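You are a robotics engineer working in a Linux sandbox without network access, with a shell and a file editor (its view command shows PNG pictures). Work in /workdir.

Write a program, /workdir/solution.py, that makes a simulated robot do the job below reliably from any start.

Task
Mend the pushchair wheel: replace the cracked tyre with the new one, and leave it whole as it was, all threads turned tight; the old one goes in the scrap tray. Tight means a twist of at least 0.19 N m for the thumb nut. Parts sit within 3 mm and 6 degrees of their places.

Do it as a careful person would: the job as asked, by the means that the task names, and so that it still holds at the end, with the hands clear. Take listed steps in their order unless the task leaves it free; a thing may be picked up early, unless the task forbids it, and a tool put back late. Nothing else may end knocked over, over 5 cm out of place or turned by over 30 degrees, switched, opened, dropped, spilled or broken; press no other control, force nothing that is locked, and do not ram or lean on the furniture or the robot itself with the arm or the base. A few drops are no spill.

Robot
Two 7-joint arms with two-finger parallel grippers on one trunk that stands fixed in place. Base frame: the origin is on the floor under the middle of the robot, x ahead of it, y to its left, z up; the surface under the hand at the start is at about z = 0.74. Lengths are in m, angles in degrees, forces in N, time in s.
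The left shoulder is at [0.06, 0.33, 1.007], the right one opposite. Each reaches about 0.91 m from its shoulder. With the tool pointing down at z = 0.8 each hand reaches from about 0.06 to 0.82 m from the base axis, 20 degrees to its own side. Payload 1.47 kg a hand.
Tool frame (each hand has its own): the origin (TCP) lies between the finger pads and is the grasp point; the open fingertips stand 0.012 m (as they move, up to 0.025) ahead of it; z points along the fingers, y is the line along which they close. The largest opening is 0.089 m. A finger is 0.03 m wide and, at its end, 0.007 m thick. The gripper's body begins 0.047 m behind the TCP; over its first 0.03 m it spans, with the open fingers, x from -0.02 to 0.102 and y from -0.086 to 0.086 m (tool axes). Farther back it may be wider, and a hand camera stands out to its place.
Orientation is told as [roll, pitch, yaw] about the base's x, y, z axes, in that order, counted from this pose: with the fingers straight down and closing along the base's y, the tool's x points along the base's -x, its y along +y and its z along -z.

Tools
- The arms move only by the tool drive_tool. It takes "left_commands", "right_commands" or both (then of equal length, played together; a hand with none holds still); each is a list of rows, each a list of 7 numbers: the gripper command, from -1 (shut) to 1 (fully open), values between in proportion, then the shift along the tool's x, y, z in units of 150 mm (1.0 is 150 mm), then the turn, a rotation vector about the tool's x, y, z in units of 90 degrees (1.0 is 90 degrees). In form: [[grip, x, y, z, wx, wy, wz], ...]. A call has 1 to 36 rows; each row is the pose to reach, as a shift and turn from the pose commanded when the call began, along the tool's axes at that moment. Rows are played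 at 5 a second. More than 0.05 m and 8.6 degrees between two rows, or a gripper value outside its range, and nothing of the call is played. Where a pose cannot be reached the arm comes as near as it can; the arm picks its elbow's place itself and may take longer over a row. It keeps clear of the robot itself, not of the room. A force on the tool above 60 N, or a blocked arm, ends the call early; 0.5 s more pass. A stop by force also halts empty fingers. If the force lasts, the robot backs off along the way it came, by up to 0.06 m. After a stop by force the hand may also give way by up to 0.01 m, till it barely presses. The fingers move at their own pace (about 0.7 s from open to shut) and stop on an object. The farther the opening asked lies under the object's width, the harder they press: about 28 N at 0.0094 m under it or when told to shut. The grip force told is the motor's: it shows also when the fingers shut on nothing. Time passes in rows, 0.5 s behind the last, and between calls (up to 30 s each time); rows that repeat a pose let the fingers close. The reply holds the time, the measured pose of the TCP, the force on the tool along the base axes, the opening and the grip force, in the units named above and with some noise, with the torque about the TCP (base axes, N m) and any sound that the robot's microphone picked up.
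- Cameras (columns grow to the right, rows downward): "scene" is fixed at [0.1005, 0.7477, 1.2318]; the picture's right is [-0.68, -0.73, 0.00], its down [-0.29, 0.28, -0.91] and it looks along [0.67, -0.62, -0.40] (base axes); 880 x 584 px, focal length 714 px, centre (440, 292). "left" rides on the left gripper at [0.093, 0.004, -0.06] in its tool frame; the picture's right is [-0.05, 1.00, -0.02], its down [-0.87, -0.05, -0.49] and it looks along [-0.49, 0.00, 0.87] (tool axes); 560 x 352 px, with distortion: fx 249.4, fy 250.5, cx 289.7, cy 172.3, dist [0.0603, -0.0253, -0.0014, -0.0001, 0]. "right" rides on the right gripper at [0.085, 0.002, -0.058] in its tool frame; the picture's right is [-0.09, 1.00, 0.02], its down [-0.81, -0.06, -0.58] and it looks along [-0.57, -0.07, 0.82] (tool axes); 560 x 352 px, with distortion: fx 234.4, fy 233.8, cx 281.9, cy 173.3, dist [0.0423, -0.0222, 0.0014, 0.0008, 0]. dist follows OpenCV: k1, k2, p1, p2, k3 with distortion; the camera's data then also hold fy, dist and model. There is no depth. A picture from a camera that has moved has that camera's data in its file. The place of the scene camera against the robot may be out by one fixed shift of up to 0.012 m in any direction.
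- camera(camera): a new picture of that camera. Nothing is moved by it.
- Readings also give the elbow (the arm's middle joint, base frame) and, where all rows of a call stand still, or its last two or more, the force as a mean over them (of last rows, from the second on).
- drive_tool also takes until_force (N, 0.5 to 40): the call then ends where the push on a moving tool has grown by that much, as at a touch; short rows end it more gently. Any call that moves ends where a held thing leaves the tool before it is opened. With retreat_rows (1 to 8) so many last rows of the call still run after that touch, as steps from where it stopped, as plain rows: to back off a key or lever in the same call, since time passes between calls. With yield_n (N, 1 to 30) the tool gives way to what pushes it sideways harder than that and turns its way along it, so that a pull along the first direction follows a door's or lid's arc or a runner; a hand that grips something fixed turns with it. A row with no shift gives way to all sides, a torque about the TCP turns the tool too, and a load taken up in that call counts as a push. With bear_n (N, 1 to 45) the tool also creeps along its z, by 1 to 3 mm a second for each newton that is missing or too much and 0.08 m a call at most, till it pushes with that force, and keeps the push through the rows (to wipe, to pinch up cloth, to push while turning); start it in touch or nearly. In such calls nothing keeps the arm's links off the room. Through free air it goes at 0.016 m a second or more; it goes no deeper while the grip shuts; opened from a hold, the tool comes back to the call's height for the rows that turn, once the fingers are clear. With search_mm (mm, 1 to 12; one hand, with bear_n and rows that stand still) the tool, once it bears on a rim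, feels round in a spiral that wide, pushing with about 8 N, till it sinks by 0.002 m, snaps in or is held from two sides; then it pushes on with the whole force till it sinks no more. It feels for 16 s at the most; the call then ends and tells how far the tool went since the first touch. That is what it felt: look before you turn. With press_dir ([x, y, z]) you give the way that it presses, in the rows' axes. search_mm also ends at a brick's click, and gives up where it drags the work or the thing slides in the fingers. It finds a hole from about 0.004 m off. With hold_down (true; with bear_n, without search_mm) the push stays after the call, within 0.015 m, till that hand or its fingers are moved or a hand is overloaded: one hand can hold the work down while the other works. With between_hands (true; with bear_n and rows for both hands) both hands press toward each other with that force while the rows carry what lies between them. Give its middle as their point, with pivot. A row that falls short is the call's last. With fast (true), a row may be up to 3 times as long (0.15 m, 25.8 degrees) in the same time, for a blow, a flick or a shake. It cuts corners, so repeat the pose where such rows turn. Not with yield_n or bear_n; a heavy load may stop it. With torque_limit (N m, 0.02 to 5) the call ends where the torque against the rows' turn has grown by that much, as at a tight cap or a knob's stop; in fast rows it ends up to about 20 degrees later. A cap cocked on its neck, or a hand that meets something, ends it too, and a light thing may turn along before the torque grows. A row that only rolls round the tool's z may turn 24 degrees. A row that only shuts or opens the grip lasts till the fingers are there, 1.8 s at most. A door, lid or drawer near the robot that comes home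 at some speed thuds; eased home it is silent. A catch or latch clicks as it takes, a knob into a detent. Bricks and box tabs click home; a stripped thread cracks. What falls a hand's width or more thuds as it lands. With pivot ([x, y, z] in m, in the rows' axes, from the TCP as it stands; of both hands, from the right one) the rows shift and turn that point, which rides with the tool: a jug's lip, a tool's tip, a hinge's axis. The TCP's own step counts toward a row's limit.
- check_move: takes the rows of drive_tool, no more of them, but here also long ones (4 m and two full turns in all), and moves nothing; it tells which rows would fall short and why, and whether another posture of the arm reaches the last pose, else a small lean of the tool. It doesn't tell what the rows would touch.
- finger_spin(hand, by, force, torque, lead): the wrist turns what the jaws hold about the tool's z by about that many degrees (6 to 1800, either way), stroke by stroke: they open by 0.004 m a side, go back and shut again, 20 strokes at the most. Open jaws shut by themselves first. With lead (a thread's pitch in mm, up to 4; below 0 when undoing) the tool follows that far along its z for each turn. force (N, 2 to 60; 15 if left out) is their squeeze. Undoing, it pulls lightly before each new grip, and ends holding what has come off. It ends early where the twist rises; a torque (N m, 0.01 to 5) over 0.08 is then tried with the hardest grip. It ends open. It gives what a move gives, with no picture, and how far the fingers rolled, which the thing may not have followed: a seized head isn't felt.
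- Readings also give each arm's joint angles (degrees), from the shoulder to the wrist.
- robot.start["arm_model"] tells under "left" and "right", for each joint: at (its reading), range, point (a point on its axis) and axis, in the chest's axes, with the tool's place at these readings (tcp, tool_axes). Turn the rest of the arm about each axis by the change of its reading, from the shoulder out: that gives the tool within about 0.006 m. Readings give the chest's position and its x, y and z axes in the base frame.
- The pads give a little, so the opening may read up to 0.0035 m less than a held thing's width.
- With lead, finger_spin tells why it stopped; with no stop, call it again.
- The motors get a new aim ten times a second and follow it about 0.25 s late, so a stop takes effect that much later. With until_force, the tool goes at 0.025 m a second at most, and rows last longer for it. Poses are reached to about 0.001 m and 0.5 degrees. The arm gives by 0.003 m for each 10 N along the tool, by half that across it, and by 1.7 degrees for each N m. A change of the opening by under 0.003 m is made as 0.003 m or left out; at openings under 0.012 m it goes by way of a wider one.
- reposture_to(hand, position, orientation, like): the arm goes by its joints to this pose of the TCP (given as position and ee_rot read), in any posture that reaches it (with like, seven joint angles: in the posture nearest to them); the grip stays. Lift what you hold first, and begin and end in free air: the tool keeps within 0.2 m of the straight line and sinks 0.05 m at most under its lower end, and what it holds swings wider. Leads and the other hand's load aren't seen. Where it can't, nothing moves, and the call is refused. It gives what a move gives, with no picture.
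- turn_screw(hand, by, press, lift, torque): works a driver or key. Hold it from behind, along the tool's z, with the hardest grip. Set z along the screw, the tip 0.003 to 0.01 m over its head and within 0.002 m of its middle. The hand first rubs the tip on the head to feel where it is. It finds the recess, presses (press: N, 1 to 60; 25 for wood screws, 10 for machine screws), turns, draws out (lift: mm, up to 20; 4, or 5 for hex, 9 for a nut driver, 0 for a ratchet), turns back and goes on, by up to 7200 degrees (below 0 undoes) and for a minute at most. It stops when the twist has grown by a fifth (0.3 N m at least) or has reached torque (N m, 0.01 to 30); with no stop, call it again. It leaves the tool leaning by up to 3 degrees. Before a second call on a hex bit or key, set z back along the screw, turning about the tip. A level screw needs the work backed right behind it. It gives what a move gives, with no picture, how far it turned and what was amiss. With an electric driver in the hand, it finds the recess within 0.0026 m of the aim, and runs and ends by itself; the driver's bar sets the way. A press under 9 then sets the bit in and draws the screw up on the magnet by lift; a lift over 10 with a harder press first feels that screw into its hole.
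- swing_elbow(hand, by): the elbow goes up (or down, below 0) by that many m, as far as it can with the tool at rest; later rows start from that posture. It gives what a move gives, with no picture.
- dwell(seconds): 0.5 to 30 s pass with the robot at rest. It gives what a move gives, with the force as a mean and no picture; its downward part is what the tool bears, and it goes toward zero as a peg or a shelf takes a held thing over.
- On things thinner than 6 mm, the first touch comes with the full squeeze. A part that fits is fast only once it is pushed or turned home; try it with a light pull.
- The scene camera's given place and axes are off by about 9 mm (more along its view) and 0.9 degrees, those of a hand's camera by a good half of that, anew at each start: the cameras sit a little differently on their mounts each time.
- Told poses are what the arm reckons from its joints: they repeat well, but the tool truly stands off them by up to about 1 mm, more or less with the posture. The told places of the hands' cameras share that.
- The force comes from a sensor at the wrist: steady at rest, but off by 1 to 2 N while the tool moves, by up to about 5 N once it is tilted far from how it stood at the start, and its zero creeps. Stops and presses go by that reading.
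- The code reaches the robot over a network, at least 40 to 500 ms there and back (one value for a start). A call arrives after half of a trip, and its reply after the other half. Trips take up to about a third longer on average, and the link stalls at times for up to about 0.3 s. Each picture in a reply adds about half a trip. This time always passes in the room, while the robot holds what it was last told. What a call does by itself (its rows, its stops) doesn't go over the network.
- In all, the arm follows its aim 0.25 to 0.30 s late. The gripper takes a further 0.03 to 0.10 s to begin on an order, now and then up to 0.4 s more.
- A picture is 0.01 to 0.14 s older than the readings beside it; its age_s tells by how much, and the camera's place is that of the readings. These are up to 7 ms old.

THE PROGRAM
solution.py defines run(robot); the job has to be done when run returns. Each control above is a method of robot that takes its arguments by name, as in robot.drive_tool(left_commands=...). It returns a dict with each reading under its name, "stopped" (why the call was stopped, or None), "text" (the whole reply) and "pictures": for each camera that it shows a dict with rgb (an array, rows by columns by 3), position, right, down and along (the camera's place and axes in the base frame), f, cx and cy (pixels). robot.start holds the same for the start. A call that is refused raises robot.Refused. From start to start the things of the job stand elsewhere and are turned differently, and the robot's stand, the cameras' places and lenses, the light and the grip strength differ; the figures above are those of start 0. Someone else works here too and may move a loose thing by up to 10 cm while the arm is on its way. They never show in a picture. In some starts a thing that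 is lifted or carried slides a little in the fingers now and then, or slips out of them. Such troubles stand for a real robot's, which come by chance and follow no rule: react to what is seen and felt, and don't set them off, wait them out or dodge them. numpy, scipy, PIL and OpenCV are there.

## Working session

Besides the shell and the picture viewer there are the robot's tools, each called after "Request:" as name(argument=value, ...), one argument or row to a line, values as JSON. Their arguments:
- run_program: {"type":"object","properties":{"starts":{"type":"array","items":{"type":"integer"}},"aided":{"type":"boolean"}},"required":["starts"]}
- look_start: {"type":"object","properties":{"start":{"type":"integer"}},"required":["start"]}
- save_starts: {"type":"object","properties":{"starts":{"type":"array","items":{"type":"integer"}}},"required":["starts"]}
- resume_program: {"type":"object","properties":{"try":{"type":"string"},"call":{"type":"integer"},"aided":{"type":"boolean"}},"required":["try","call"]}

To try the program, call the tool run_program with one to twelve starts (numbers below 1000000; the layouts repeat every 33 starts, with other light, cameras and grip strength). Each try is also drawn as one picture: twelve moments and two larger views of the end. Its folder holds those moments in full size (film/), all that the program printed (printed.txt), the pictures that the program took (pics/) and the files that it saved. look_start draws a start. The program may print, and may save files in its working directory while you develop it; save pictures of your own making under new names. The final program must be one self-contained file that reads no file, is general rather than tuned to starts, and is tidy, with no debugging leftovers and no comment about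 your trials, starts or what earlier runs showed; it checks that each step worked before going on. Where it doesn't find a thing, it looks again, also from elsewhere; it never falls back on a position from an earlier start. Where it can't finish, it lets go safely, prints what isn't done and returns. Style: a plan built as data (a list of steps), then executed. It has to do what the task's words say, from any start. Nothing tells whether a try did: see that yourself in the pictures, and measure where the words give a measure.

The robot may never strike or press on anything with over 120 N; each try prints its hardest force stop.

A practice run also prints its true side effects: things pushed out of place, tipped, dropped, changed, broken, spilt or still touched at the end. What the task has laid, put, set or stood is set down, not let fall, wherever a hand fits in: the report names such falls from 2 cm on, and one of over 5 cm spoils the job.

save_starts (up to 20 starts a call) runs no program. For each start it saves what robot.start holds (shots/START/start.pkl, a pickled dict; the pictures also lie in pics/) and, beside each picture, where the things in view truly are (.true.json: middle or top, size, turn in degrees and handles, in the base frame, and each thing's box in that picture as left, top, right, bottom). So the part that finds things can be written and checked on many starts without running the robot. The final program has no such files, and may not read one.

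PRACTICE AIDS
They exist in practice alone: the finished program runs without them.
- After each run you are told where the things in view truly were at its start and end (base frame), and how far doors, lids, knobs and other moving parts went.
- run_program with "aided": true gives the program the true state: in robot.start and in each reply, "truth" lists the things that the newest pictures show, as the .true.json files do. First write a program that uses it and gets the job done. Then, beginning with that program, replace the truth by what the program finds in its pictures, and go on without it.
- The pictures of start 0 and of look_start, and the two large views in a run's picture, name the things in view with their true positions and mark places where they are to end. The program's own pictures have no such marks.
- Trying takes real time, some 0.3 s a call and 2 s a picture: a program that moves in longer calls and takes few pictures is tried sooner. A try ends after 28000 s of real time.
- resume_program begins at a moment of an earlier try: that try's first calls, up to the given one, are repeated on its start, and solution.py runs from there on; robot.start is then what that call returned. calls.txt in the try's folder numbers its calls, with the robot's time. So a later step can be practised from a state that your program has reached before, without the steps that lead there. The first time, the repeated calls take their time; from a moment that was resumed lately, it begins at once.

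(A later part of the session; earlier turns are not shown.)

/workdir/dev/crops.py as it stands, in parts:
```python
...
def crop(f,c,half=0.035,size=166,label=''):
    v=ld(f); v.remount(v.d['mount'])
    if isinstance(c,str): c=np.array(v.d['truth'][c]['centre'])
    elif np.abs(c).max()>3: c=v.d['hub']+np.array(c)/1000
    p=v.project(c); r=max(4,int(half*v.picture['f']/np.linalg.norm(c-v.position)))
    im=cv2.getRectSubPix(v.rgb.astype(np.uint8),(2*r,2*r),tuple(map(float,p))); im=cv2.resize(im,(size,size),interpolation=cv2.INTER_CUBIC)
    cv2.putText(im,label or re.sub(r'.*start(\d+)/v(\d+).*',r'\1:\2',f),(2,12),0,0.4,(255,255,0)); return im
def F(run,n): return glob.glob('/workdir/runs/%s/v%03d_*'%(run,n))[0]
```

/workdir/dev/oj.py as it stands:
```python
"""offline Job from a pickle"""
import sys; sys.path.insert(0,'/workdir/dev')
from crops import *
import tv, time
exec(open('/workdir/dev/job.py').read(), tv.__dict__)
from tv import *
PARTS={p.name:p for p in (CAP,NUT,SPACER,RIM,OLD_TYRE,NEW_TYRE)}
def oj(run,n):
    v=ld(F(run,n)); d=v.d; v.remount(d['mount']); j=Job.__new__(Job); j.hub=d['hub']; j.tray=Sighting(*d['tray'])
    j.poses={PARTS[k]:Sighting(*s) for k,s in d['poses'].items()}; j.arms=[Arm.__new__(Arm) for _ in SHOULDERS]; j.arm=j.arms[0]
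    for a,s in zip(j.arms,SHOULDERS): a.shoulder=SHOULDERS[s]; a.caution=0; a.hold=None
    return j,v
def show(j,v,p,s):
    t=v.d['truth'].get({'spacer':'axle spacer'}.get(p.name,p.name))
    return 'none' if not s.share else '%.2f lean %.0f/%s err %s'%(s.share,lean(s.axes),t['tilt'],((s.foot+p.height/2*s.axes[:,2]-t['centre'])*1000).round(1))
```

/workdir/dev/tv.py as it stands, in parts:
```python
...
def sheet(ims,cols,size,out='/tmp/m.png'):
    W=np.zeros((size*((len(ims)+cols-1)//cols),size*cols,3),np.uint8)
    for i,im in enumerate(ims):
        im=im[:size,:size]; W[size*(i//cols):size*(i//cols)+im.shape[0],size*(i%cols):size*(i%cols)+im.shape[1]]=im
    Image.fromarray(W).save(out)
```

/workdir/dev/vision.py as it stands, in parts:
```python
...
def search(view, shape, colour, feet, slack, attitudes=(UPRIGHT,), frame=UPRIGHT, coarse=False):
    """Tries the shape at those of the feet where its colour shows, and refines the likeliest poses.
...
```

Request:
run_program(
  starts=[33,34,35,36,37,38,39,40,41,42,43,45],
  aided=true,
)

```text
start 33: the program ran to its end; ended at 1879 s after 861 calls; force stops 0; side effects: none; picture: runs/035_start33/film.png
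truly, at the start (base frame, m): new tyre middle [0.57, 0.428, 0.755], turned 1.0 degrees; outer rim middle [0.648, 0.264, 0.816], turned -79.0 degrees; hub cap middle [0.648, 0.264, 0.853], turned -79.0 degrees; cracked tyre middle [0.648, 0.264, 0.799], turned -79.0 degrees; scrap top [0.689, 0.015, 0.744], turned -80.0 degrees; scrap tray middle [0.689, 0.015, 0.754], turned -80.0 degrees
truly, at the end (base frame, m): new tyre middle [0.57, 0.428, 0.755], turned 1.0 degrees; outer rim middle [0.648, 0.264, 0.816], turned -81.0 degrees; axle spacer middle [0.467, 0.343, 0.745], turned -151.0 degrees; thumb nut middle [0.487, 0.262, 0.747], turned 38.0 degrees; hub cap middle [0.517, 0.172, 0.759], turned -178.0 degrees; cracked tyre middle [0.647, 0.264, 0.799], turned -82.0 degrees; scrap top [0.708, 0.015, 0.744], turned -83.0 degrees; scrap tray middle [0.708, 0.015, 0.754], turned -83.0 degrees
The wheel is mended, and the cracked tyre lies in the scrap tray.

start 34: the program ran to its end; ended at 935 s after 376 calls; force stops 0; side effects: none; picture: runs/035_start34/film.png
truly, at the start (base frame, m): new tyre middle [0.775, 0.555, 0.745], turned -38.0 degrees; outer rim middle [0.621, 0.285, 0.806], turned -81.0 degrees; hub cap middle [0.621, 0.285, 0.843], turned -81.0 degrees; cracked tyre middle [0.621, 0.285, 0.789], turned -81.0 degrees; scrap top [0.603, 0.082, 0.734], turned -72.0 degrees; scrap tray middle [0.603, 0.082, 0.744], turned -72.0 degrees
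truly, at the end (base frame, m): inner rim middle [0.621, 0.285, 0.779], turned -81.0 degrees; new tyre middle [0.775, 0.555, 0.745], turned -38.0 degrees; outer rim middle [0.621, 0.285, 0.806], turned -81.0 degrees; axle spacer middle [0.51, 0.4, 0.739], turned 156.0 degrees; thumb nut middle [0.476, 0.219, 0.737], turned 133.0 degrees; hub cap middle [0.579, 0.44, 0.748], turned -66.0 degrees; cracked tyre middle [0.621, 0.285, 0.789], turned -81.0 degrees; scrap top [0.453, 0.487, 0.734], turned -1.0 degrees
Not done: toss; fetch; toss; fetch; toss; fetch; toss; fetch; toss; fetch

start 35: the program ran to its end; ended at 566 s after 193 calls; force stops 0; side effects: none; picture: runs/035_start35/film.png
truly, at the start (base frame, m): new tyre middle [0.684, -0.318, 0.747], turned -88.0 degrees; outer rim middle [0.649, -0.092, 0.808], turned -84.0 degrees; hub cap middle [0.649, -0.092, 0.845], turned -84.0 degrees; cracked tyre middle [0.649, -0.092, 0.791], turned -84.0 degrees; scrap top [0.645, 0.092, 0.736], turned -113.0 degrees
truly, at the end (base frame, m): new tyre middle [0.684, -0.318, 0.747], turned -88.0 degrees; outer rim middle [0.649, -0.092, 0.808], turned -76.0 degrees; axle spacer middle [0.616, -0.021, 0.737], turned -156.0 degrees; thumb nut middle [0.494, -0.05, 0.739], turned 105.0 degrees; hub cap middle [0.504, -0.16, 0.75], turned -65.0 degrees; cracked tyre middle [0.649, -0.093, 0.791], turned -76.0 degrees; scrap top [0.643, 0.088, 0.736], turned -112.0 degrees
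Not done: fetch; toss; fetch; toss; fetch; toss; fetch; toss; fetch; toss; fetch; toss; fetch; toss; fetch

start 36: the program ran to its end; ended at 1127 s after 380 calls; force stops 0; side effects: none; picture: runs/035_start36/film.png
truly, at the start (base frame, m): inner rim middle [0.646, 0.207, 0.786], turned -78.0 degrees; new tyre middle [0.699, -0.06, 0.752], turned 0.0 degrees; outer rim middle [0.646, 0.207, 0.813], turned -78.0 degrees; hub cap middle [0.646, 0.207, 0.85], turned -78.0 degrees; cracked tyre middle [0.646, 0.207, 0.796], turned -78.0 degrees; scrap top [0.609, 0.429, 0.741], turned -92.0 degrees
truly, at the end (base frame, m): inner rim middle [0.646, 0.207, 0.786], turned -79.0 degrees; new tyre middle [0.699, -0.06, 0.752], turned 0.0 degrees; outer rim middle [0.646, 0.207, 0.813], turned -80.0 degrees; axle spacer middle [0.725, 0.408, 0.747], turned -101.0 degrees; thumb nut middle [0.488, 0.235, 0.744], turned 160.0 degrees; hub cap middle [0.498, 0.145, 0.755], turned -40.0 degrees; cracked tyre middle [0.646, 0.205, 0.796], turned -80.0 degrees; scrap top [0.609, 0.429, 0.741], turned -92.0 degrees
Not done: fetch; toss; fetch; toss; fetch; toss; fetch; toss; fetch; toss; fetch

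start 37: the program ran to its end; ended at 821 s after 333 calls; force stops 0; side effects: none; picture: runs/035_start37/film.png
truly, at the start (base frame, m): new tyre middle [0.702, 0.347, 0.752], turned 78.0 degrees; outer rim middle [0.64, 0.12, 0.813], turned -93.0 degrees; hub cap middle [0.64, 0.12, 0.85], turned -93.0 degrees; cracked tyre middle [0.64, 0.12, 0.796], turned -93.0 degrees; scrap top [0.75, -0.126, 0.741], turned -127.0 degrees
truly, at the end (base frame, m): new tyre middle [0.702, 0.347, 0.752], turned 78.0 degrees; outer rim middle [0.64, 0.12, 0.813], turned -92.0 degrees; axle spacer middle [0.56, 0.26, 0.742], turned -90.0 degrees; thumb nut middle [0.502, 0.039, 0.744], turned -135.0 degrees; hub cap middle [0.482, 0.139, 0.756], turned -67.0 degrees; cracked tyre middle [0.641, 0.12, 0.796], turned -92.0 degrees; scrap top [0.75, -0.126, 0.741], turned -127.0 degrees
Not done: toss; fetch; toss; fetch; toss; fetch; toss; fetch; toss; fetch; toss; fetch

start 38: the program ran to its end; ended at 1401 s after 646 calls; force stops 0; side effects: none; picture: runs/035_start38/film.png
truly, at the start (base frame, m): inner rim middle [0.635, -0.107, 0.797], turned -85.0 degrees; new tyre middle [0.572, -0.378, 0.763], turned -40.0 degrees; outer rim middle [0.635, -0.107, 0.824], turned -85.0 degrees; hub cap middle [0.635, -0.107, 0.861], turned -85.0 degrees; cracked tyre middle [0.635, -0.107, 0.807], turned -85.0 degrees; scrap top [0.532, 0.101, 0.752], turned -71.0 degrees; scrap tray middle [0.532, 0.101, 0.762], turned -71.0 degrees
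truly, at the end (base frame, m): inner rim middle [0.635, -0.107, 0.797], turned -86.0 degrees; new tyre middle [0.572, -0.378, 0.763], turned -40.0 degrees; outer rim middle [0.635, -0.107, 0.824], turned -87.0 degrees; axle spacer middle [0.551, -0.247, 0.753], turned 51.0 degrees; thumb nut middle [0.496, -0.187, 0.755], turned 13.0 degrees; hub cap middle [0.475, -0.096, 0.766], turned 27.0 degrees; cracked tyre middle [0.636, -0.107, 0.807], turned -87.0 degrees; scrap top [0.53, 0.106, 0.752], turned -70.0 degrees
Not done: fetch; toss; fetch; toss; fetch

start 39: the program ran to its end; ended at 768 s after 290 calls; force stops 0; side effects: none; picture: runs/035_start39/film.png
truly, at the start (base frame, m): new tyre middle [0.686, 0.392, 0.751], turned 28.0 degrees; outer rim middle [0.71, 0.136, 0.812], turned -82.0 degrees; hub cap middle [0.71, 0.136, 0.849], turned -82.0 degrees; cracked tyre middle [0.71, 0.136, 0.795], turned -82.0 degrees; scrap top [0.655, -0.113, 0.74], turned -111.0 degrees
truly, at the end (base frame, m): new tyre middle [0.686, 0.392, 0.751], turned 28.0 degrees; outer rim middle [0.71, 0.136, 0.812], turned -48.0 degrees; axle spacer middle [0.614, 0.261, 0.741], turned 90.0 degrees; thumb nut middle [0.683, 0.202, 0.743], turned 77.0 degrees; hub cap middle [0.555, 0.173, 0.755], turned -63.0 degrees; cracked tyre middle [0.71, 0.136, 0.795], turned -47.0 degrees; scrap top [0.655, -0.113, 0.74], turned -111.0 degrees
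Not done: fetch; toss; fetch; toss; fetch; toss; fetch; toss; fetch; toss; fetch; toss; fetch

start 40: the program ran to its end; ended at 562 s after 191 calls; force stops 0; side effects: none; picture: runs/035_start40/film.png
truly, at the start (base frame, m): new tyre middle [0.612, 0.177, 0.752], turned 160.0 degrees; outer rim middle [0.61, 0.029, 0.813], turned -92.0 degrees; hub cap middle [0.61, 0.029, 0.85], turned -92.0 degrees; cracked tyre middle [0.61, 0.029, 0.796], turned -92.0 degrees; scrap top [0.529, -0.158, 0.741], turned -80.0 degrees; scrap tray middle [0.529, -0.158, 0.751], turned -80.0 degrees
truly, at the end (base frame, m): new tyre middle [0.615, 0.179, 0.752], turned 162.0 degrees; outer rim middle [0.61, 0.028, 0.813], turned -93.0 degrees; axle spacer middle [0.554, 0.107, 0.742], turned -122.0 degrees; thumb nut middle [0.482, 0.136, 0.744], turned 87.0 degrees; hub cap middle [0.453, 0.055, 0.755], turned -59.0 degrees; cracked tyre middle [0.611, 0.027, 0.796], turned -91.0 degrees; scrap top [0.529, -0.158, 0.741], turned -80.0 degrees
Not done: fetch; toss; fetch; toss; fetch; toss; fetch; toss; fetch; toss; fetch; toss; fetch; toss; fetch

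start 41: the program ran to its end; ended at 1648 s after 721 calls; force stops 0; side effects: none; picture: runs/035_start41/film.png
truly, at the start (base frame, m): inner rim middle [0.652, -0.102, 0.792], turned -91.0 degrees; new tyre middle [0.522, -0.279, 0.758], turned 1.0 degrees; outer rim middle [0.652, -0.102, 0.819], turned -91.0 degrees; hub cap middle [0.652, -0.102, 0.856], turned -91.0 degrees; cracked tyre middle [0.652, -0.102, 0.802], turned -91.0 degrees; scrap top [0.588, 0.209, 0.747], turned -107.0 degrees; scrap tray middle [0.588, 0.209, 0.757], turned -107.0 degrees
truly, at the end (base frame, m): inner rim middle [0.652, -0.102, 0.792], turned -91.0 degrees; new tyre middle [0.522, -0.279, 0.758], turned 1.0 degrees; outer rim middle [0.652, -0.102, 0.819], turned -91.0 degrees; axle spacer middle [0.65, -0.248, 0.748], turned -79.0 degrees; thumb nut middle [0.49, -0.098, 0.75], turned 9.0 degrees; hub cap middle [0.53, 0.001, 0.761], turned -81.0 degrees; cracked tyre middle [0.652, -0.102, 0.802], turned -91.0 degrees; scrap top [0.589, 0.209, 0.747], turned -107.0 degrees; wheel leaflet middle [0.942, -0.078, 0.876], turned -82.0 degrees
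The wheel is mended, and the cracked tyre lies in the scrap tray.

start 42: the program ran to its end; ended at 1104 s after 491 calls; force stops 0; side effects: none; picture: runs/035_start42/film.png
truly, at the start (base frame, m): new tyre middle [0.597, 0.356, 0.752], turned -148.0 degrees; outer rim middle [0.622, 0.228, 0.813], turned -85.0 degrees; hub cap middle [0.622, 0.228, 0.85], turned -85.0 degrees; cracked tyre middle [0.622, 0.228, 0.796], turned -85.0 degrees; scrap top [0.688, -0.066, 0.741], turned -98.0 degrees
truly, at the end (base frame, m): 
Not done: fetch; toss; fetch; toss; fetch; toss; fetch

start 43: the program ran to its end; ended at 599 s after 208 calls; force stops 0; side effects: none; picture: runs/035_start43/film.png
truly, at the start (base frame, m): new tyre middle [0.611, 0.549, 0.745], turned 24.0 degrees; outer rim middle [0.636, 0.375, 0.806], turned -75.0 degrees; hub cap middle [0.636, 0.375, 0.843], turned -75.0 degrees; cracked tyre middle [0.636, 0.375, 0.789], turned -75.0 degrees; scrap top [0.707, 0.134, 0.734], turned -112.0 degrees
truly, at the end (base frame, m): new tyre middle [0.614, 0.549, 0.745], turned 23.0 degrees; outer rim middle [0.636, 0.375, 0.806], turned -76.0 degrees; axle spacer middle [0.629, 0.462, 0.735], turned -105.0 degrees; thumb nut middle [0.502, 0.458, 0.737], turned -66.0 degrees; hub cap middle [0.491, 0.309, 0.749], turned -42.0 degrees; cracked tyre middle [0.636, 0.374, 0.789], turned -76.0 degrees; scrap top [0.707, 0.134, 0.734], turned -112.0 degrees
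Not done: fetch; toss; fetch; toss; fetch; toss; fetch; toss; fetch; toss; fetch; toss; fetch; toss; fetch

start 45: the program ran to its end; ended at 1071 s after 366 calls; force stops 0; side effects: none; picture: runs/035_start45/film.png
truly, at the start (base frame, m): new tyre middle [0.62, -0.285, 0.752], turned -26.0 degrees; outer rim middle [0.649, -0.078, 0.813], turned -96.0 degrees; hub cap middle [0.649, -0.078, 0.85], turned -96.0 degrees; cracked tyre middle [0.649, -0.078, 0.796], turned -96.0 degrees; scrap top [0.677, 0.082, 0.741], turned -97.0 degrees
truly, at the end (base frame, m): 
Not done: fetch; toss; fetch; toss; fetch; toss; fetch; toss; fetch; toss; fetch
```

```bash
cd /workdir/dev && python3 dr.py 035 | cut -c1-190 | sed 's/  */ /g'
```

```text
-- 33
 spacer r88 v33 [-179 79 164] tilt 0 1x thumb nut is no longer where it wa; 1x left : : held thing left tool; com
 thumb nut r90 v54 [ 5 -83 8] tilt 0 1x sat askew in fingers; 1x left : : held thing left tool; com
 spacer r212 v82 [ -78 -237 12] tilt 90 3x fingers met something on way to; 1x left : : held thing left tool; com; 1x sat askew in fingers; 1x left : : held thing left tool; com
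 hub cap r97 v145 [ 68 166 21] tilt 90 1x sat askew in fingers
 spacer r87 v167 [-81 33 6] tilt 0 1x sat askew in fingers
 thumb nut r93 v188 [-49 79 8] tilt 0 1x sat askew in fingers
 spacer r146 v209 [ 60 -81 6] tilt 0 
 spacer r88 v223 [-180 79 164] tilt 0 1x sat askew in fingers
-- 34
 spacer r86 v33 [37 74 5] tilt 0 1x sat askew in fingers
 thumb nut r95 v54 [-90 -37 7] tilt 0 1x sat askew in fingers
 spacer r282 v75 [ -79 -284 9] tilt 0 1x met something on its way down; 6x fingers met something on way to hu
-- 35
 spacer r85 v33 [-34 73 5] tilt 0 1x is no longer where it was; 1x fingers met something on way to; 2x hand met something on way to; 2x is no longer where it was
-- 36
 spacer r89 v34 [ 24 -89 5] tilt 0 
 thumb nut r94 v60 [-11 90 7] tilt 0 1x sat askew in fingers; 1x spacer is no longer where it was
 spacer r219 v84 [ 79 200 10] tilt 90 6x is no longer where it was
-- 37
 spacer r87 v37 [-82 -33 5] tilt 0 1x sat askew in fingers
 thumb nut r88 v58 [-61 -62 7] tilt 0 1x sat askew in fingers; 1x left : place is out of reach; 1x it found no way there; nothing mov; 3x left : place is out of reach; 1x it found no way 
-- 38
 spacer r90 v34 [-71 56 6] tilt 0 1x sat askew in fingers
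 thumb nut r92 v55 [-87 -38 8] tilt 0 1x sat askew in fingers
 spacer r133 v76 [-97 178 15] tilt 90 1x sat askew in fingers
 hub cap r98 v105 [-39 73 19] tilt 180 2x sat askew in fingers
 spacer r91 v142 [ 5 -92 6] tilt 180 
 thumb nut r93 v155 [-72 99 8] tilt 0 2x fingers met something on way to; 2x is no longer where it was; 1x fingers met something on way to; 1x sat askew in fingers
-- 39
 spacer r90 v33 [-83 -38 11] tilt 90 1x sat askew in fingers
 thumb nut r90 v54 [-27 66 7] tilt 180 2x is not between fingers; 1x left : : arm was blocked (hand on; 1x is not between fingers; 1x fingers met something on way to; 1x hand met somethi
-- 40
 spacer r88 v33 [-55 79 6] tilt 0 1x fingers met something on way to; 3x hand met something on way to; 2x fingers met something on way to
-- 41
 spacer r91 v34 [-83 -46 6] tilt 0 
 thumb nut r93 v47 [-103 85 8] tilt 0 
 spacer r344 v60 [-191 285 6] tilt 0 
 hub cap r95 v74 [-56 -78 19] tilt 180 3x sat askew in fingers
 spacer r89 v133 [-81 15 6] tilt 0 1x sat askew in fingers
 thumb nut r91 v154 [-161 3 166] tilt 0 
 spacer r273 v167 [-117 247 10] tilt 0 2x fingers met something on way to
 spacer r86 v184 [-15 -81 6] tilt 0 1x sat askew in fingers
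-- 42
 spacer r91 v33 [-73 -56 6] tilt 0 
 thumb nut r95 v46 [-81 38 8] tilt 0 1x sat askew in fingers
 spacer r170 v67 [ 27 -169 6] tilt 0 
 hub cap r100 v80 [-71 -91 21] tilt 90 1x is not between fingers; 1x sat askew in fingers
 spacer r85 v108 [ -61 -141 164] tilt 1 1x is no longer where it was; 1x fingers met something on way to; 1x hand met something on way to; 1x fingers met something on way to; 2x hand met s
-- 43
 spacer r88 v33 [-7 87 5] tilt 0 1x fingers met something on way to; 1x is not between fingers; 1x hand met something on way to; 1x is not between fingers; 2x fingers met something on way 
-- 45
 spacer r86 v34 [-38 -77 5] tilt 0 1x sat askew in fingers; 1x thumb nut is no longer where it wa
 thumb nut r95 v58 [-41 -87 7] tilt 0 
 spacer r187 v71 [-146 123 163] tilt 0 6x fingers met something on way to
```

```bash
cd /workdir/dev && ./ctx 035_start37 "place is out of reach" 8 16 260; echo; ./ctx 035_start39 "DROP thumb" 0 44 140
```

```text
[ 700] v075 spot_standing spacer True 0.91 [-79.3 139.2 -0. ] lean 0.0 err [-0.4 -1.1 0.3] tilt 0 yaw -90.0 
[ 700] roomiest spacer [-79.3 139.2 27.5] [ 0. 0. -60.]
[ 708] feel False rel [-0.1 -0.3 -0.9] h 43.6 F [-0.4 0.3 -0.3] gap 40.3
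[ 709] v076 spot_standing spacer True 0.98 [-79.1 139.2 -0. ] lean 0.0 err [-0.2 -1.1 0.3] tilt 0 yaw -90.0 
[ 711] v077 between spacer 0.98
[ 716] v078 hold spacer True 0.96/0.96 [ 0.3 0.1 27.2] lean [-0.1 0.3] gap 20.4 err [ 0. -1.2 -0.2] tilt 0 yaw -90.0
[ 716] roomiest spacer [ 226.4 -222.9 31.8] [ -4.7 25.9 -190. ]
[ 725] drive_tool [] ['left hand out of reach, row 12 (row 12: the arm is stretched; short by 0.015 m and 0.0 degrees)'] p [ 140.1 -176.3 183.4] yaw -205 F [ 0.1 0.8 -0.5] gap 20.4
[ 725] TROUBLE the left arm did not arrive: the place is out of reach ['_toss', 'carry', 'travel']
[ 726] TROUBLE it found no way there; nothing moved ['sort_arms', 'reposture', 'call', 'call', '_answer']
[ 726] == toss
[ 726] roomiest spacer [ 226.4 -222.9 31.8] [ -4.7 25.9 -190. ]
[ 732] drive_tool [] ['left hand out of reach, row 11 (row 11: the arm is stretched; short by 0.012 m and 0.0 degrees)'] p [ 140.3 -176. 184.3] yaw -218 F [-0.4 0.5 -0.4] gap 20.4
[ 732] TROUBLE the left arm did not arrive: the place is out of reach ['_toss', 'carry', 'travel']
[ 736] reposture_to [] [] p [-280. 211.4 499.9] yaw -218 F [-0.2 0.4 -0.7] gap 20.4
[ 738] == toss
[ 738] roomiest spacer [ 226.4 -222.9 31.8] [ -4.7 25.9 -190. ]
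[ 748] drive_tool [] ['left hand out of reach, row 13 (row 13: the arm is stretched; short by 0.009 m and 0.0 degrees)'] p [ 140.5 -176.8 185.4] yaw -199 F [-0.4 0.5 -0.8] gap 20.4
[ 748] TROUBLE the left arm did not arrive: the place is out of reach ['_toss', 'carry', 'travel']

[ 573] DROP thumb nut [-68.9 59.9 88. ]
[ 574] drive_tool [] ['heard: thud'] p [-69. 60.1 115.6] yaw -43 F [0.2 0. 0.6] gap 41.5
[ 576] == fetch
[ 578] v054 spot_standing thumb nut True 0.92 [-26.7 66.5 -0. ] lean 0.0 err [0.6 0.7 0.4] tilt 180 yaw 77.0 
[ 581] v055 spot_again thumb nut True 0.90 [-26.4 66.1 -0.1] lean 0.8 err [0.9 0.4 0.3] tilt 180 yaw 77.0 
[ 581] roomiest thumb nut [-30.6 78.1 31. ] [ 0. 40. -241.]
[ 598] feel False rel [ 0.4 -0.3 0. ] h 77.1 F [0.2 0.3 0.5] gap 44.7
[ 599] v056 spot_standing thumb nut True 0.73 [-26.7 66.6 -0. ] lean 0.0 err [0.7 0.9 0.4] tilt 180 yaw 77.0 
[ 603] TROUBLE the thumb nut is not between the fingers ['_fetch', 'take', 'pick_with', 'pick', 'reach_for']
[ 609] == fetch
[ 620] v058 spot_standing thumb nut True 0.87 [-26.9 66.4 -0. ] lean 0.0 err [0.5 0.6 0.4] tilt 180 yaw 77.0 
[ 620] roomiest thumb nut [-26.5 78.6 31. ] [ 0. 40. -261.1]
[ 638] feel False rel [ 0.1 -0.1 -0.4] h 76.7 F [-0.1 0.3 0. ] gap 44.7
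[ 638] v059 spot_standing thumb nut True 0.71 [-26.9 66.5 -0. ] lean 0.0 err [0.5 0.7 0.4] tilt 180 yaw 77.0 
[ 643] TROUBLE the thumb nut is not between the fingers ['_fetch', 'take', 'pick_with', 'pick', 'reach_for']
[ 646] TROUBLE the left arm did not arrive: stopped in row 7 (left hand): the arm was blocked (hand on something outside) ['lift_clear', 'ri
[ 648] == fetch
[ 660] v061 spot_standing thumb nut True 0.89 [-26.7 66.5 -0. ] lean 0.0 err [0.6 0.8 0.4] tilt 180 yaw 77.0 
[ 660] roomiest thumb nut [-34.3 76.1 31. ] [ 0. 40. -220.7]
[ 676] feel False rel [ 0.1 -0.5 0.3] h 77.3 F [ 0.2 -0.2 0.5] gap 44.7
[ 677] v062 spot_standing thumb nut True 0.78 [-26.8 66.8 -0. ] lean 0.0 err [0.5 1.1 0.4] tilt 180 yaw 77.0 
[ 681] TROUBLE the thumb nut is not between the fingers ['_fetch', 'take', 'pick_with', 'pick', 'reach_for']
[ 688] == fetch
[ 698] v064 spot_standing thumb nut True 0.92 [-27.1 66.1 -0. ] lean 0.0 err [0.3 0.3 0.4] tilt 180 yaw 77.0 
[ 698] roomiest thumb nut [-33.1 73.7 31.1] [ 0. -22. -40.6]
[ 709] feel False rel [-0.4 -0. 0.4] h 87.2 F [ 0.1 -0.2 0.2] gap 44.7
[ 709] v065 spot_standing thumb nut True 0.79 [-26.8 66.4 0. ] lean 0.0 err [0.6 0.6 0.5] tilt 180 yaw 77.0 
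[ 712] TROUBLE the fingers met something on the way to the thumb nut ['_fetch', 'take', 'pick_with', 'pick', 'reach_for']
[ 717] == fetch
[ 721] v066 spot_standing thumb nut True 0.92 [-26.9 66.3 -0. ] lean 0.0 err [0.5 0.6 0.4] tilt 180 yaw 77.0 
[ 721] roomiest thumb nut [-29.4 73.9 27. ] [ 0. 0. -60.6]
[ 728] feel True rel [ 1.7 0.6 43.3] h 91.4 F [-0.4 0.6 2.7] gap 44.7
```

```bash
cd /workdir/dev && lastdrop(){ n=$(grep -n "DROP" /workdir/runs/$1/log.txt | tail -1 | cut -d: -f1); tail -n +$n /workdir/runs/$1/log.txt | sed 's/  */ /g' | grep -E "$2" | cut -c1-130 | sed "s/\['.*//" | head -$3; }; lastdrop 035_start45 "DROP|roomiest|feel True|TROUBLE|spot_.* True" 12; echo;  lastdrop 035_start36 "DROP|roomiest|feel True|TROUBLE|spot_again|spot_.* True" 12; echo; lastdrop 035_start38 "DROP|roomiest|feel True|TROUBLE|spot_again|spot_.* True|hold" 44; echo; lastdrop 035_start42 "DROP|roomiest|feel True|TROUBLE|spot_.* True" 16
python3 - <<'E'
from oj import *
ims=[]
for run,n,name in (('035_start45',74,'axle spacer'),('035_start45',76,'axle spacer'),('035_start45',78,'axle spacer'),('035_start36',87,'axle spacer'),('035_start36',89,'axle spacer'),('035_start36',90,'axle spacer'),('035_start42',110,'axle spacer'),('035_start42',111,'axle spacer'),('035_start38',156,'thumb nut'),('035_start38',157,'thumb nut')):
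    try: ims.append(crop(F(run,n),name,half=0.07,size=230))
    except Exception as e: print(e)
sheet(ims,5,230,'/tmp/a.png')
E
```

```text
[ 794] DROP spacer [-58.2 178. 92.2]
[ 811] v073 spot_on_rim spacer True 0.84 [ 11.9 -32.6 89.2] lean 90.0 err [ 163.1 -153.5 -74.1] tilt 0 yaw 126.0 
[ 856] v080 spot_standing spacer True 0.76 [102.7 116.4 4. ] lean 0.0 err [ 249.1 -6.2 -154.4] tilt 0 yaw 126.0 
[ 858] v081 spot_again spacer True 0.86 [103.1 116.7 4. ] lean 0.1 err [ 249.5 -5.8 -154.4] tilt 0 yaw 126.0 
[ 858] roomiest spacer [ 95.5 112.8 29.8] [ 18.2 15.3 -130. ]
[ 873] v082 spot_again spacer True 0.79 [103.4 116.6 4. ] lean 0.2 err [ 249.8 -5.9 -154.3] tilt 0 yaw 126.0 
[ 878] TROUBLE the fingers met something on the way to the spacer 
[ 890] v083 spot_standing spacer True 0.85 [107.5 118. 4. ] lean 0.0 err [-0.1 -0.5 -0.4] tilt 180 yaw -153.0 
[ 890] roomiest spacer [102.4 106.5 29.6] [ 24.8 4.4 -99.4]
[ 904] v084 spot_again spacer True 0.69 [107.6 118.1 4.1] lean 0.1 err [ 0. -0.4 -0.3] tilt 180 yaw -153.0 
[ 908] TROUBLE the fingers met something on the way to the spacer 
[ 921] v085 spot_standing spacer True 0.83 [108.1 118.7 4. ] lean 0.0 err [ 0.5 -0.8 -0.4] tilt 180 yaw -153.0 

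[ 902] DROP spacer [ 73.7 206.1 120.6]
[ 915] v084 spot_lying spacer True 0.61 [158. 206.4 11. ] lean 90.0 err [83. 3.6 0.7] tilt 90 yaw -101.0 
[ 920] v085 spot_again spacer True 0.64 [158.3 207.9 11. ] lean 90.2 err [83.3 5.1 0.7] tilt 90 yaw -101.0 
[ 920] roomiest spacer [149.1 211.7 31.2] [ 0. 20. -217.3]
[ 938] v086 spot_again spacer False 0.00 true [ 79.4 200.3 10.2] tilt 90 
[ 938] TROUBLE the spacer is no longer where it was 
[ 956] v087 spot_lying spacer True 0.70 [155.7 205.3 11. ] lean 90.0 err [81.2 3.9 0.7] tilt 90 yaw -101.0 
[ 960] v088 spot_again spacer True 0.78 [156.6 206.1 11. ] lean 89.4 err [82.1 4.8 0.8] tilt 90 yaw -101.0 
[ 960] roomiest spacer [143.9 207.9 31.3] [ 0. 40. -199.4]
[ 980] v089 spot_again spacer False 0.00 true [ 79.4 200.3 10.2] tilt 90 
[ 980] TROUBLE the spacer is no longer where it was 
[ 998] v090 spot_lying spacer True 0.70 [155.6 205. 11. ] lean 90.0 err [81.1 3.6 0.7] tilt 90 yaw -101.0 

[1217] DROP thumb nut [ 15.8 92.9 146.9]
[1223] v155 spot_standing thumb nut True 0.83 [-72.1 98.3 0. ] lean 0.0 err [-0.3 -0.5 -0.9] tilt 0 yaw 37.0 
[1226] v156 spot_again thumb nut True 0.95 [-72.6 98.9 -0. ] lean 0.4 err [-0.7 -0. -0.9] tilt 0 yaw 37.0 
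[1226] roomiest thumb nut [-72.1 98.3 27. ] [ 0. 0. -100.]
[1237] v157 spot_standing thumb nut True 0.50 [-72. 98.3 -0. ] lean 0.0 err [-0.1 -0.6 -0.9] tilt 0 yaw 37.0 
[1239] TROUBLE the fingers met something on the way to the thumb nut 
[1246] v158 spot_standing thumb nut True 0.77 [-72.3 98.4 -0. ] lean 0.0 err [-0.4 -0.5 -0.9] tilt 0 yaw 37.0 
[1246] roomiest thumb nut [-66.9 92.5 27. ] [ 0. 0. -79.2]
[1258] v159 spot_standing thumb nut True 0.62 [-71.9 98.2 -0. ] lean 0.0 err [-0.1 -0.6 -0.9] tilt 0 yaw 37.0 
[1259] TROUBLE the fingers met something on the way to the thumb nut 
[1266] v160 spot_standing thumb nut True 0.77 [-72.4 98.3 -0. ] lean 0.0 err [-0.6 -0.6 -0.9] tilt 0 yaw 37.0 
[1266] roomiest thumb nut [-76.2 107.3 31.1] [ 0. -22. -100.9]
[1277] TROUBLE the thumb nut is no longer where it was 
[1286] v162 spot_standing thumb nut True 0.78 [-72.2 98.3 -0. ] lean 0.0 err [-0.4 -0.6 -0.9] tilt 0 yaw 37.0 
[1289] v163 spot_again thumb nut True 0.96 [-72.3 99. -0.1] lean 0.2 err [-0.4 0.1 -1. ] tilt 0 yaw 37.0 
[1289] roomiest thumb nut [-72.3 100. 31.1] [ 0. -22. -120.1]
[1301] TROUBLE the thumb nut is no longer where it was 
[1310] v165 spot_standing thumb nut True 0.79 [-72.1 98.4 -0. ] lean 0.0 err [-0.2 -0.4 -0.9] tilt 0 yaw 37.0 
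[1313] v166 spot_again thumb nut True 0.96 [-72.3 98.8 -0.1] lean 0.5 err [-0.4 -0.1 -1. ] tilt 0 yaw 37.0 
[1313] roomiest thumb nut [-75.4 106.5 30.9] [ 0. 20. -280.8]
[1330] v167 spot_standing thumb nut True 0.85 [-71.6 98.2 0. ] lean 0.0 err [ 0.2 -0.7 -0.9] tilt 0 yaw 37.0 
[1333] TROUBLE the fingers met something on the way to the thumb nut 
[1348] v168 spot_standing thumb nut True 0.76 [-71.9 98.5 -0. ] lean 0.0 err [-0.1 -0.4 -0.9] tilt 0 yaw 37.0 
[1348] roomiest thumb nut [-67.3 91.1 30.9] [ 0. 20. -89.2]
[1359] v169 spot_standing thumb nut True 0.81 [-72. 98.6 -0. ] lean 0.0 err [-0.1 -0.3 -0.9] tilt 0 yaw 37.0 
[1368] v171 hold thumb nut True 0.97/0.97 [-2.4 -0. 31.9] lean [ -0.2 -20.1] gap 30.0 err [-0.2 -0.4 -0.3] tilt 0 yaw 37.0
[1368] v172 hold thumb nut True 0.99/0.99 [-2.4 0. 32.1] lean [ -0.1 -20. ] gap 30.0 err [-0.1 -0.4 -0.5] tilt 0 yaw 37.0
[1368] roomiest thumb nut [-138.4 -87.8 31. ] [ -0.1 20. -98.9]
[1374] v173 hold thumb nut True 0.94/0.94 [-2.3 -0.3 32.1] lean [ -0.6 -19.9] gap 30.0 err [-0.2 -0.3 -0.9] tilt 20 yaw 12.0
[1381] v174 hold thumb nut True 0.93/0.93 [-2.1 -0.1 32. ] lean [ -0.2 -20.2] gap 30.0 err [ 0.1 -0.1 -0.6] tilt 20 yaw 12.0
[1387] feel True rel [ 0.2 0.3 25. ] h 30.7 F [ 0. 0.9 -0.1] gap 30.0
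[1394] v175 spot_standing thumb nut True 0.95 [-139.3 -79.2 -0. ] lean 0.0 err [-0.4 -0.1 -0.9] tilt 0 yaw 13.0 
[1394] TROUBLE the thumb nut sat askew in the fingers 

[ 946] DROP spacer [ 43.7 73.3 135.5]
[ 953] v108 spot_standing spacer True 0.88 [40.4 72.2 0. ] lean 0.0 err [ 101.8 212.9 -158.8] tilt 1 yaw -21.0 
[ 956] v109 spot_again spacer True 0.88 [40.5 72.2 -0. ] lean 0.3 err [ 101.9 212.9 -158.8] tilt 1 yaw -21.0 
[ 956] roomiest spacer [40.6 74.8 31.4] [ 0. -22. -90.3]
[ 969] TROUBLE the spacer is no longer where it was 
[ 979] v111 spot_standing spacer True 0.86 [40.6 71.8 0. ] lean 0.0 err [ 102. 212.5 -158.8] tilt 1 yaw -21.0 
[ 983] v112 spot_again spacer True 0.89 [40.5 72.2 -0. ] lean 0.2 err [ 101.9 212.9 -158.8] tilt 1 yaw -21.0 
[ 983] roomiest spacer [40.1 73.2 31.2] [ 0. 20. -250.1]
[1000] v113 spot_standing spacer True 0.65 [40.6 71.4 -0. ] lean 0.0 err [ 102. 212.1 -158.8] tilt 1 yaw -21.0 
[1002] TROUBLE the fingers met something on the way to the spacer 
[1016] v114 spot_standing spacer True 0.86 [39.7 72.1 0. ] lean 0.0 err [ 101.1 212.8 -158.8] tilt 1 yaw -21.0 
[1016] roomiest spacer [39.7 72.1 27.5] [ 0. 0. -70.]
[1025] feel True rel [ 0.6 0.2 57.7] h 102.2 F [ 0.1 -0.3 1.3] gap 40.3
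[1025] TROUBLE the hand met something on the way to the spacer 
[1032] v115 spot_standing spacer True 0.85 [40.3 71.9 0. ] lean 0.0 err [ 101.7 212.6 -158.8] tilt 1 yaw -21.0 
[1032] roomiest spacer [36.6 79.1 31.3] [ 0. 40. -240.7]
```

View /tmp/a.png

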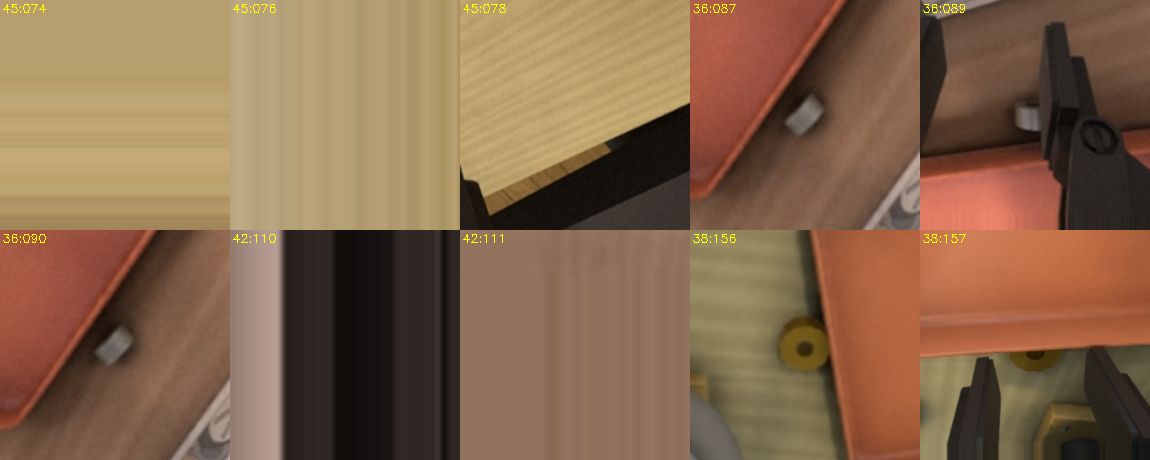

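```bash
cd /workdir/dev && n=$(grep -n "DROP" /workdir/runs/035_start34/log.txt | tail -1 | cut -d: -f1); tail -n +$n /workdir/runs/035_start34/log.txt | sed 's/  */ /g' | grep -E "roomiest|hold|spot_.* True|TROUBLE" | cut -c1-150 | head -8
cat /workdir/runs/03[1235]_*/log.txt /workdir/runs/029_*/log.txt | python3 -c "
import sys,re,collections,numpy as np
G=collections.defaultdict(list)
for l in sys.stdin:
    m=re.search(r'hold (.*) (True|False) .* gap ([\d.]+)',l)
    if m: G[m[1]].append(float(m[3]))
for k,v in G.items(): print(k,len(v),np.percentile(v,[0,1,5,50,95,99,100]))"
```

```text
[ 736] v075 spot_standing spacer True 0.87 [ -78.3 -285.4 4. ] lean 0.0 err [ 0.3 -0.9 0.1] tilt 0 yaw 75.0 
[ 738] v076 spot_again spacer True 0.82 [ -78. -285.3 4. ] lean 0.1 err [ 0.6 -0.9 0.1] tilt 0 yaw 75.0 
[ 738] roomiest spacer [ -78.3 -285.4 31.5] [ 0. 0. -40.]
[ 748] v077 spot_again spacer True 0.88 [ -78.6 -285.2 4. ] lean 0.2 err [-0.1 -0.7 0.1] tilt 0 yaw 75.0 
[ 761] v079 hold spacer True 0.52/0.59 [ 0.7 0.1 27.5] lean [ 0.1 -0.2] gap 23.0 err [-1.5 -1.7 0.2] tilt 1 yaw 83.0
[ 761] v080 hold spacer True 0.50/0.55 [ 0.7 0.1 27.9] lean [ 0.1 -0.2] gap 23.0 err [-1.5 -1.7 -0.2] tilt 1 yaw 83.0
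[ 761] roomiest spacer [-154.8 42.8 27.9] [ 0.1 0.2 -59.9]
[ 766] v081 hold spacer True 0.50/0.62 [ 0.7 0.1 27.4] lean [ 0.1 -0.3] gap 23.0 err [-0.4 -1.1 0.1] tilt 1 yaw 97.0
hub cap 296 [38.6 38.6 38.7 39.3 40.  40.1 40.1]
thumb nut 303 [27.5 27.5 27.6 29.2 30.  30.  30.1]
spacer 385 [20.3 20.3 20.4 21.6 22.1 23.  23. ]
outer rim 200 [26.  26.  26.7 27.6 28.1 28.2 28.2]
cracked tyre 116 [18.   18.53 19.25 21.45 24.   24.1  24.1 ]
new tyre 102 [19.5   19.5   19.905 21.6   23.2   24.1   24.1  ]
```

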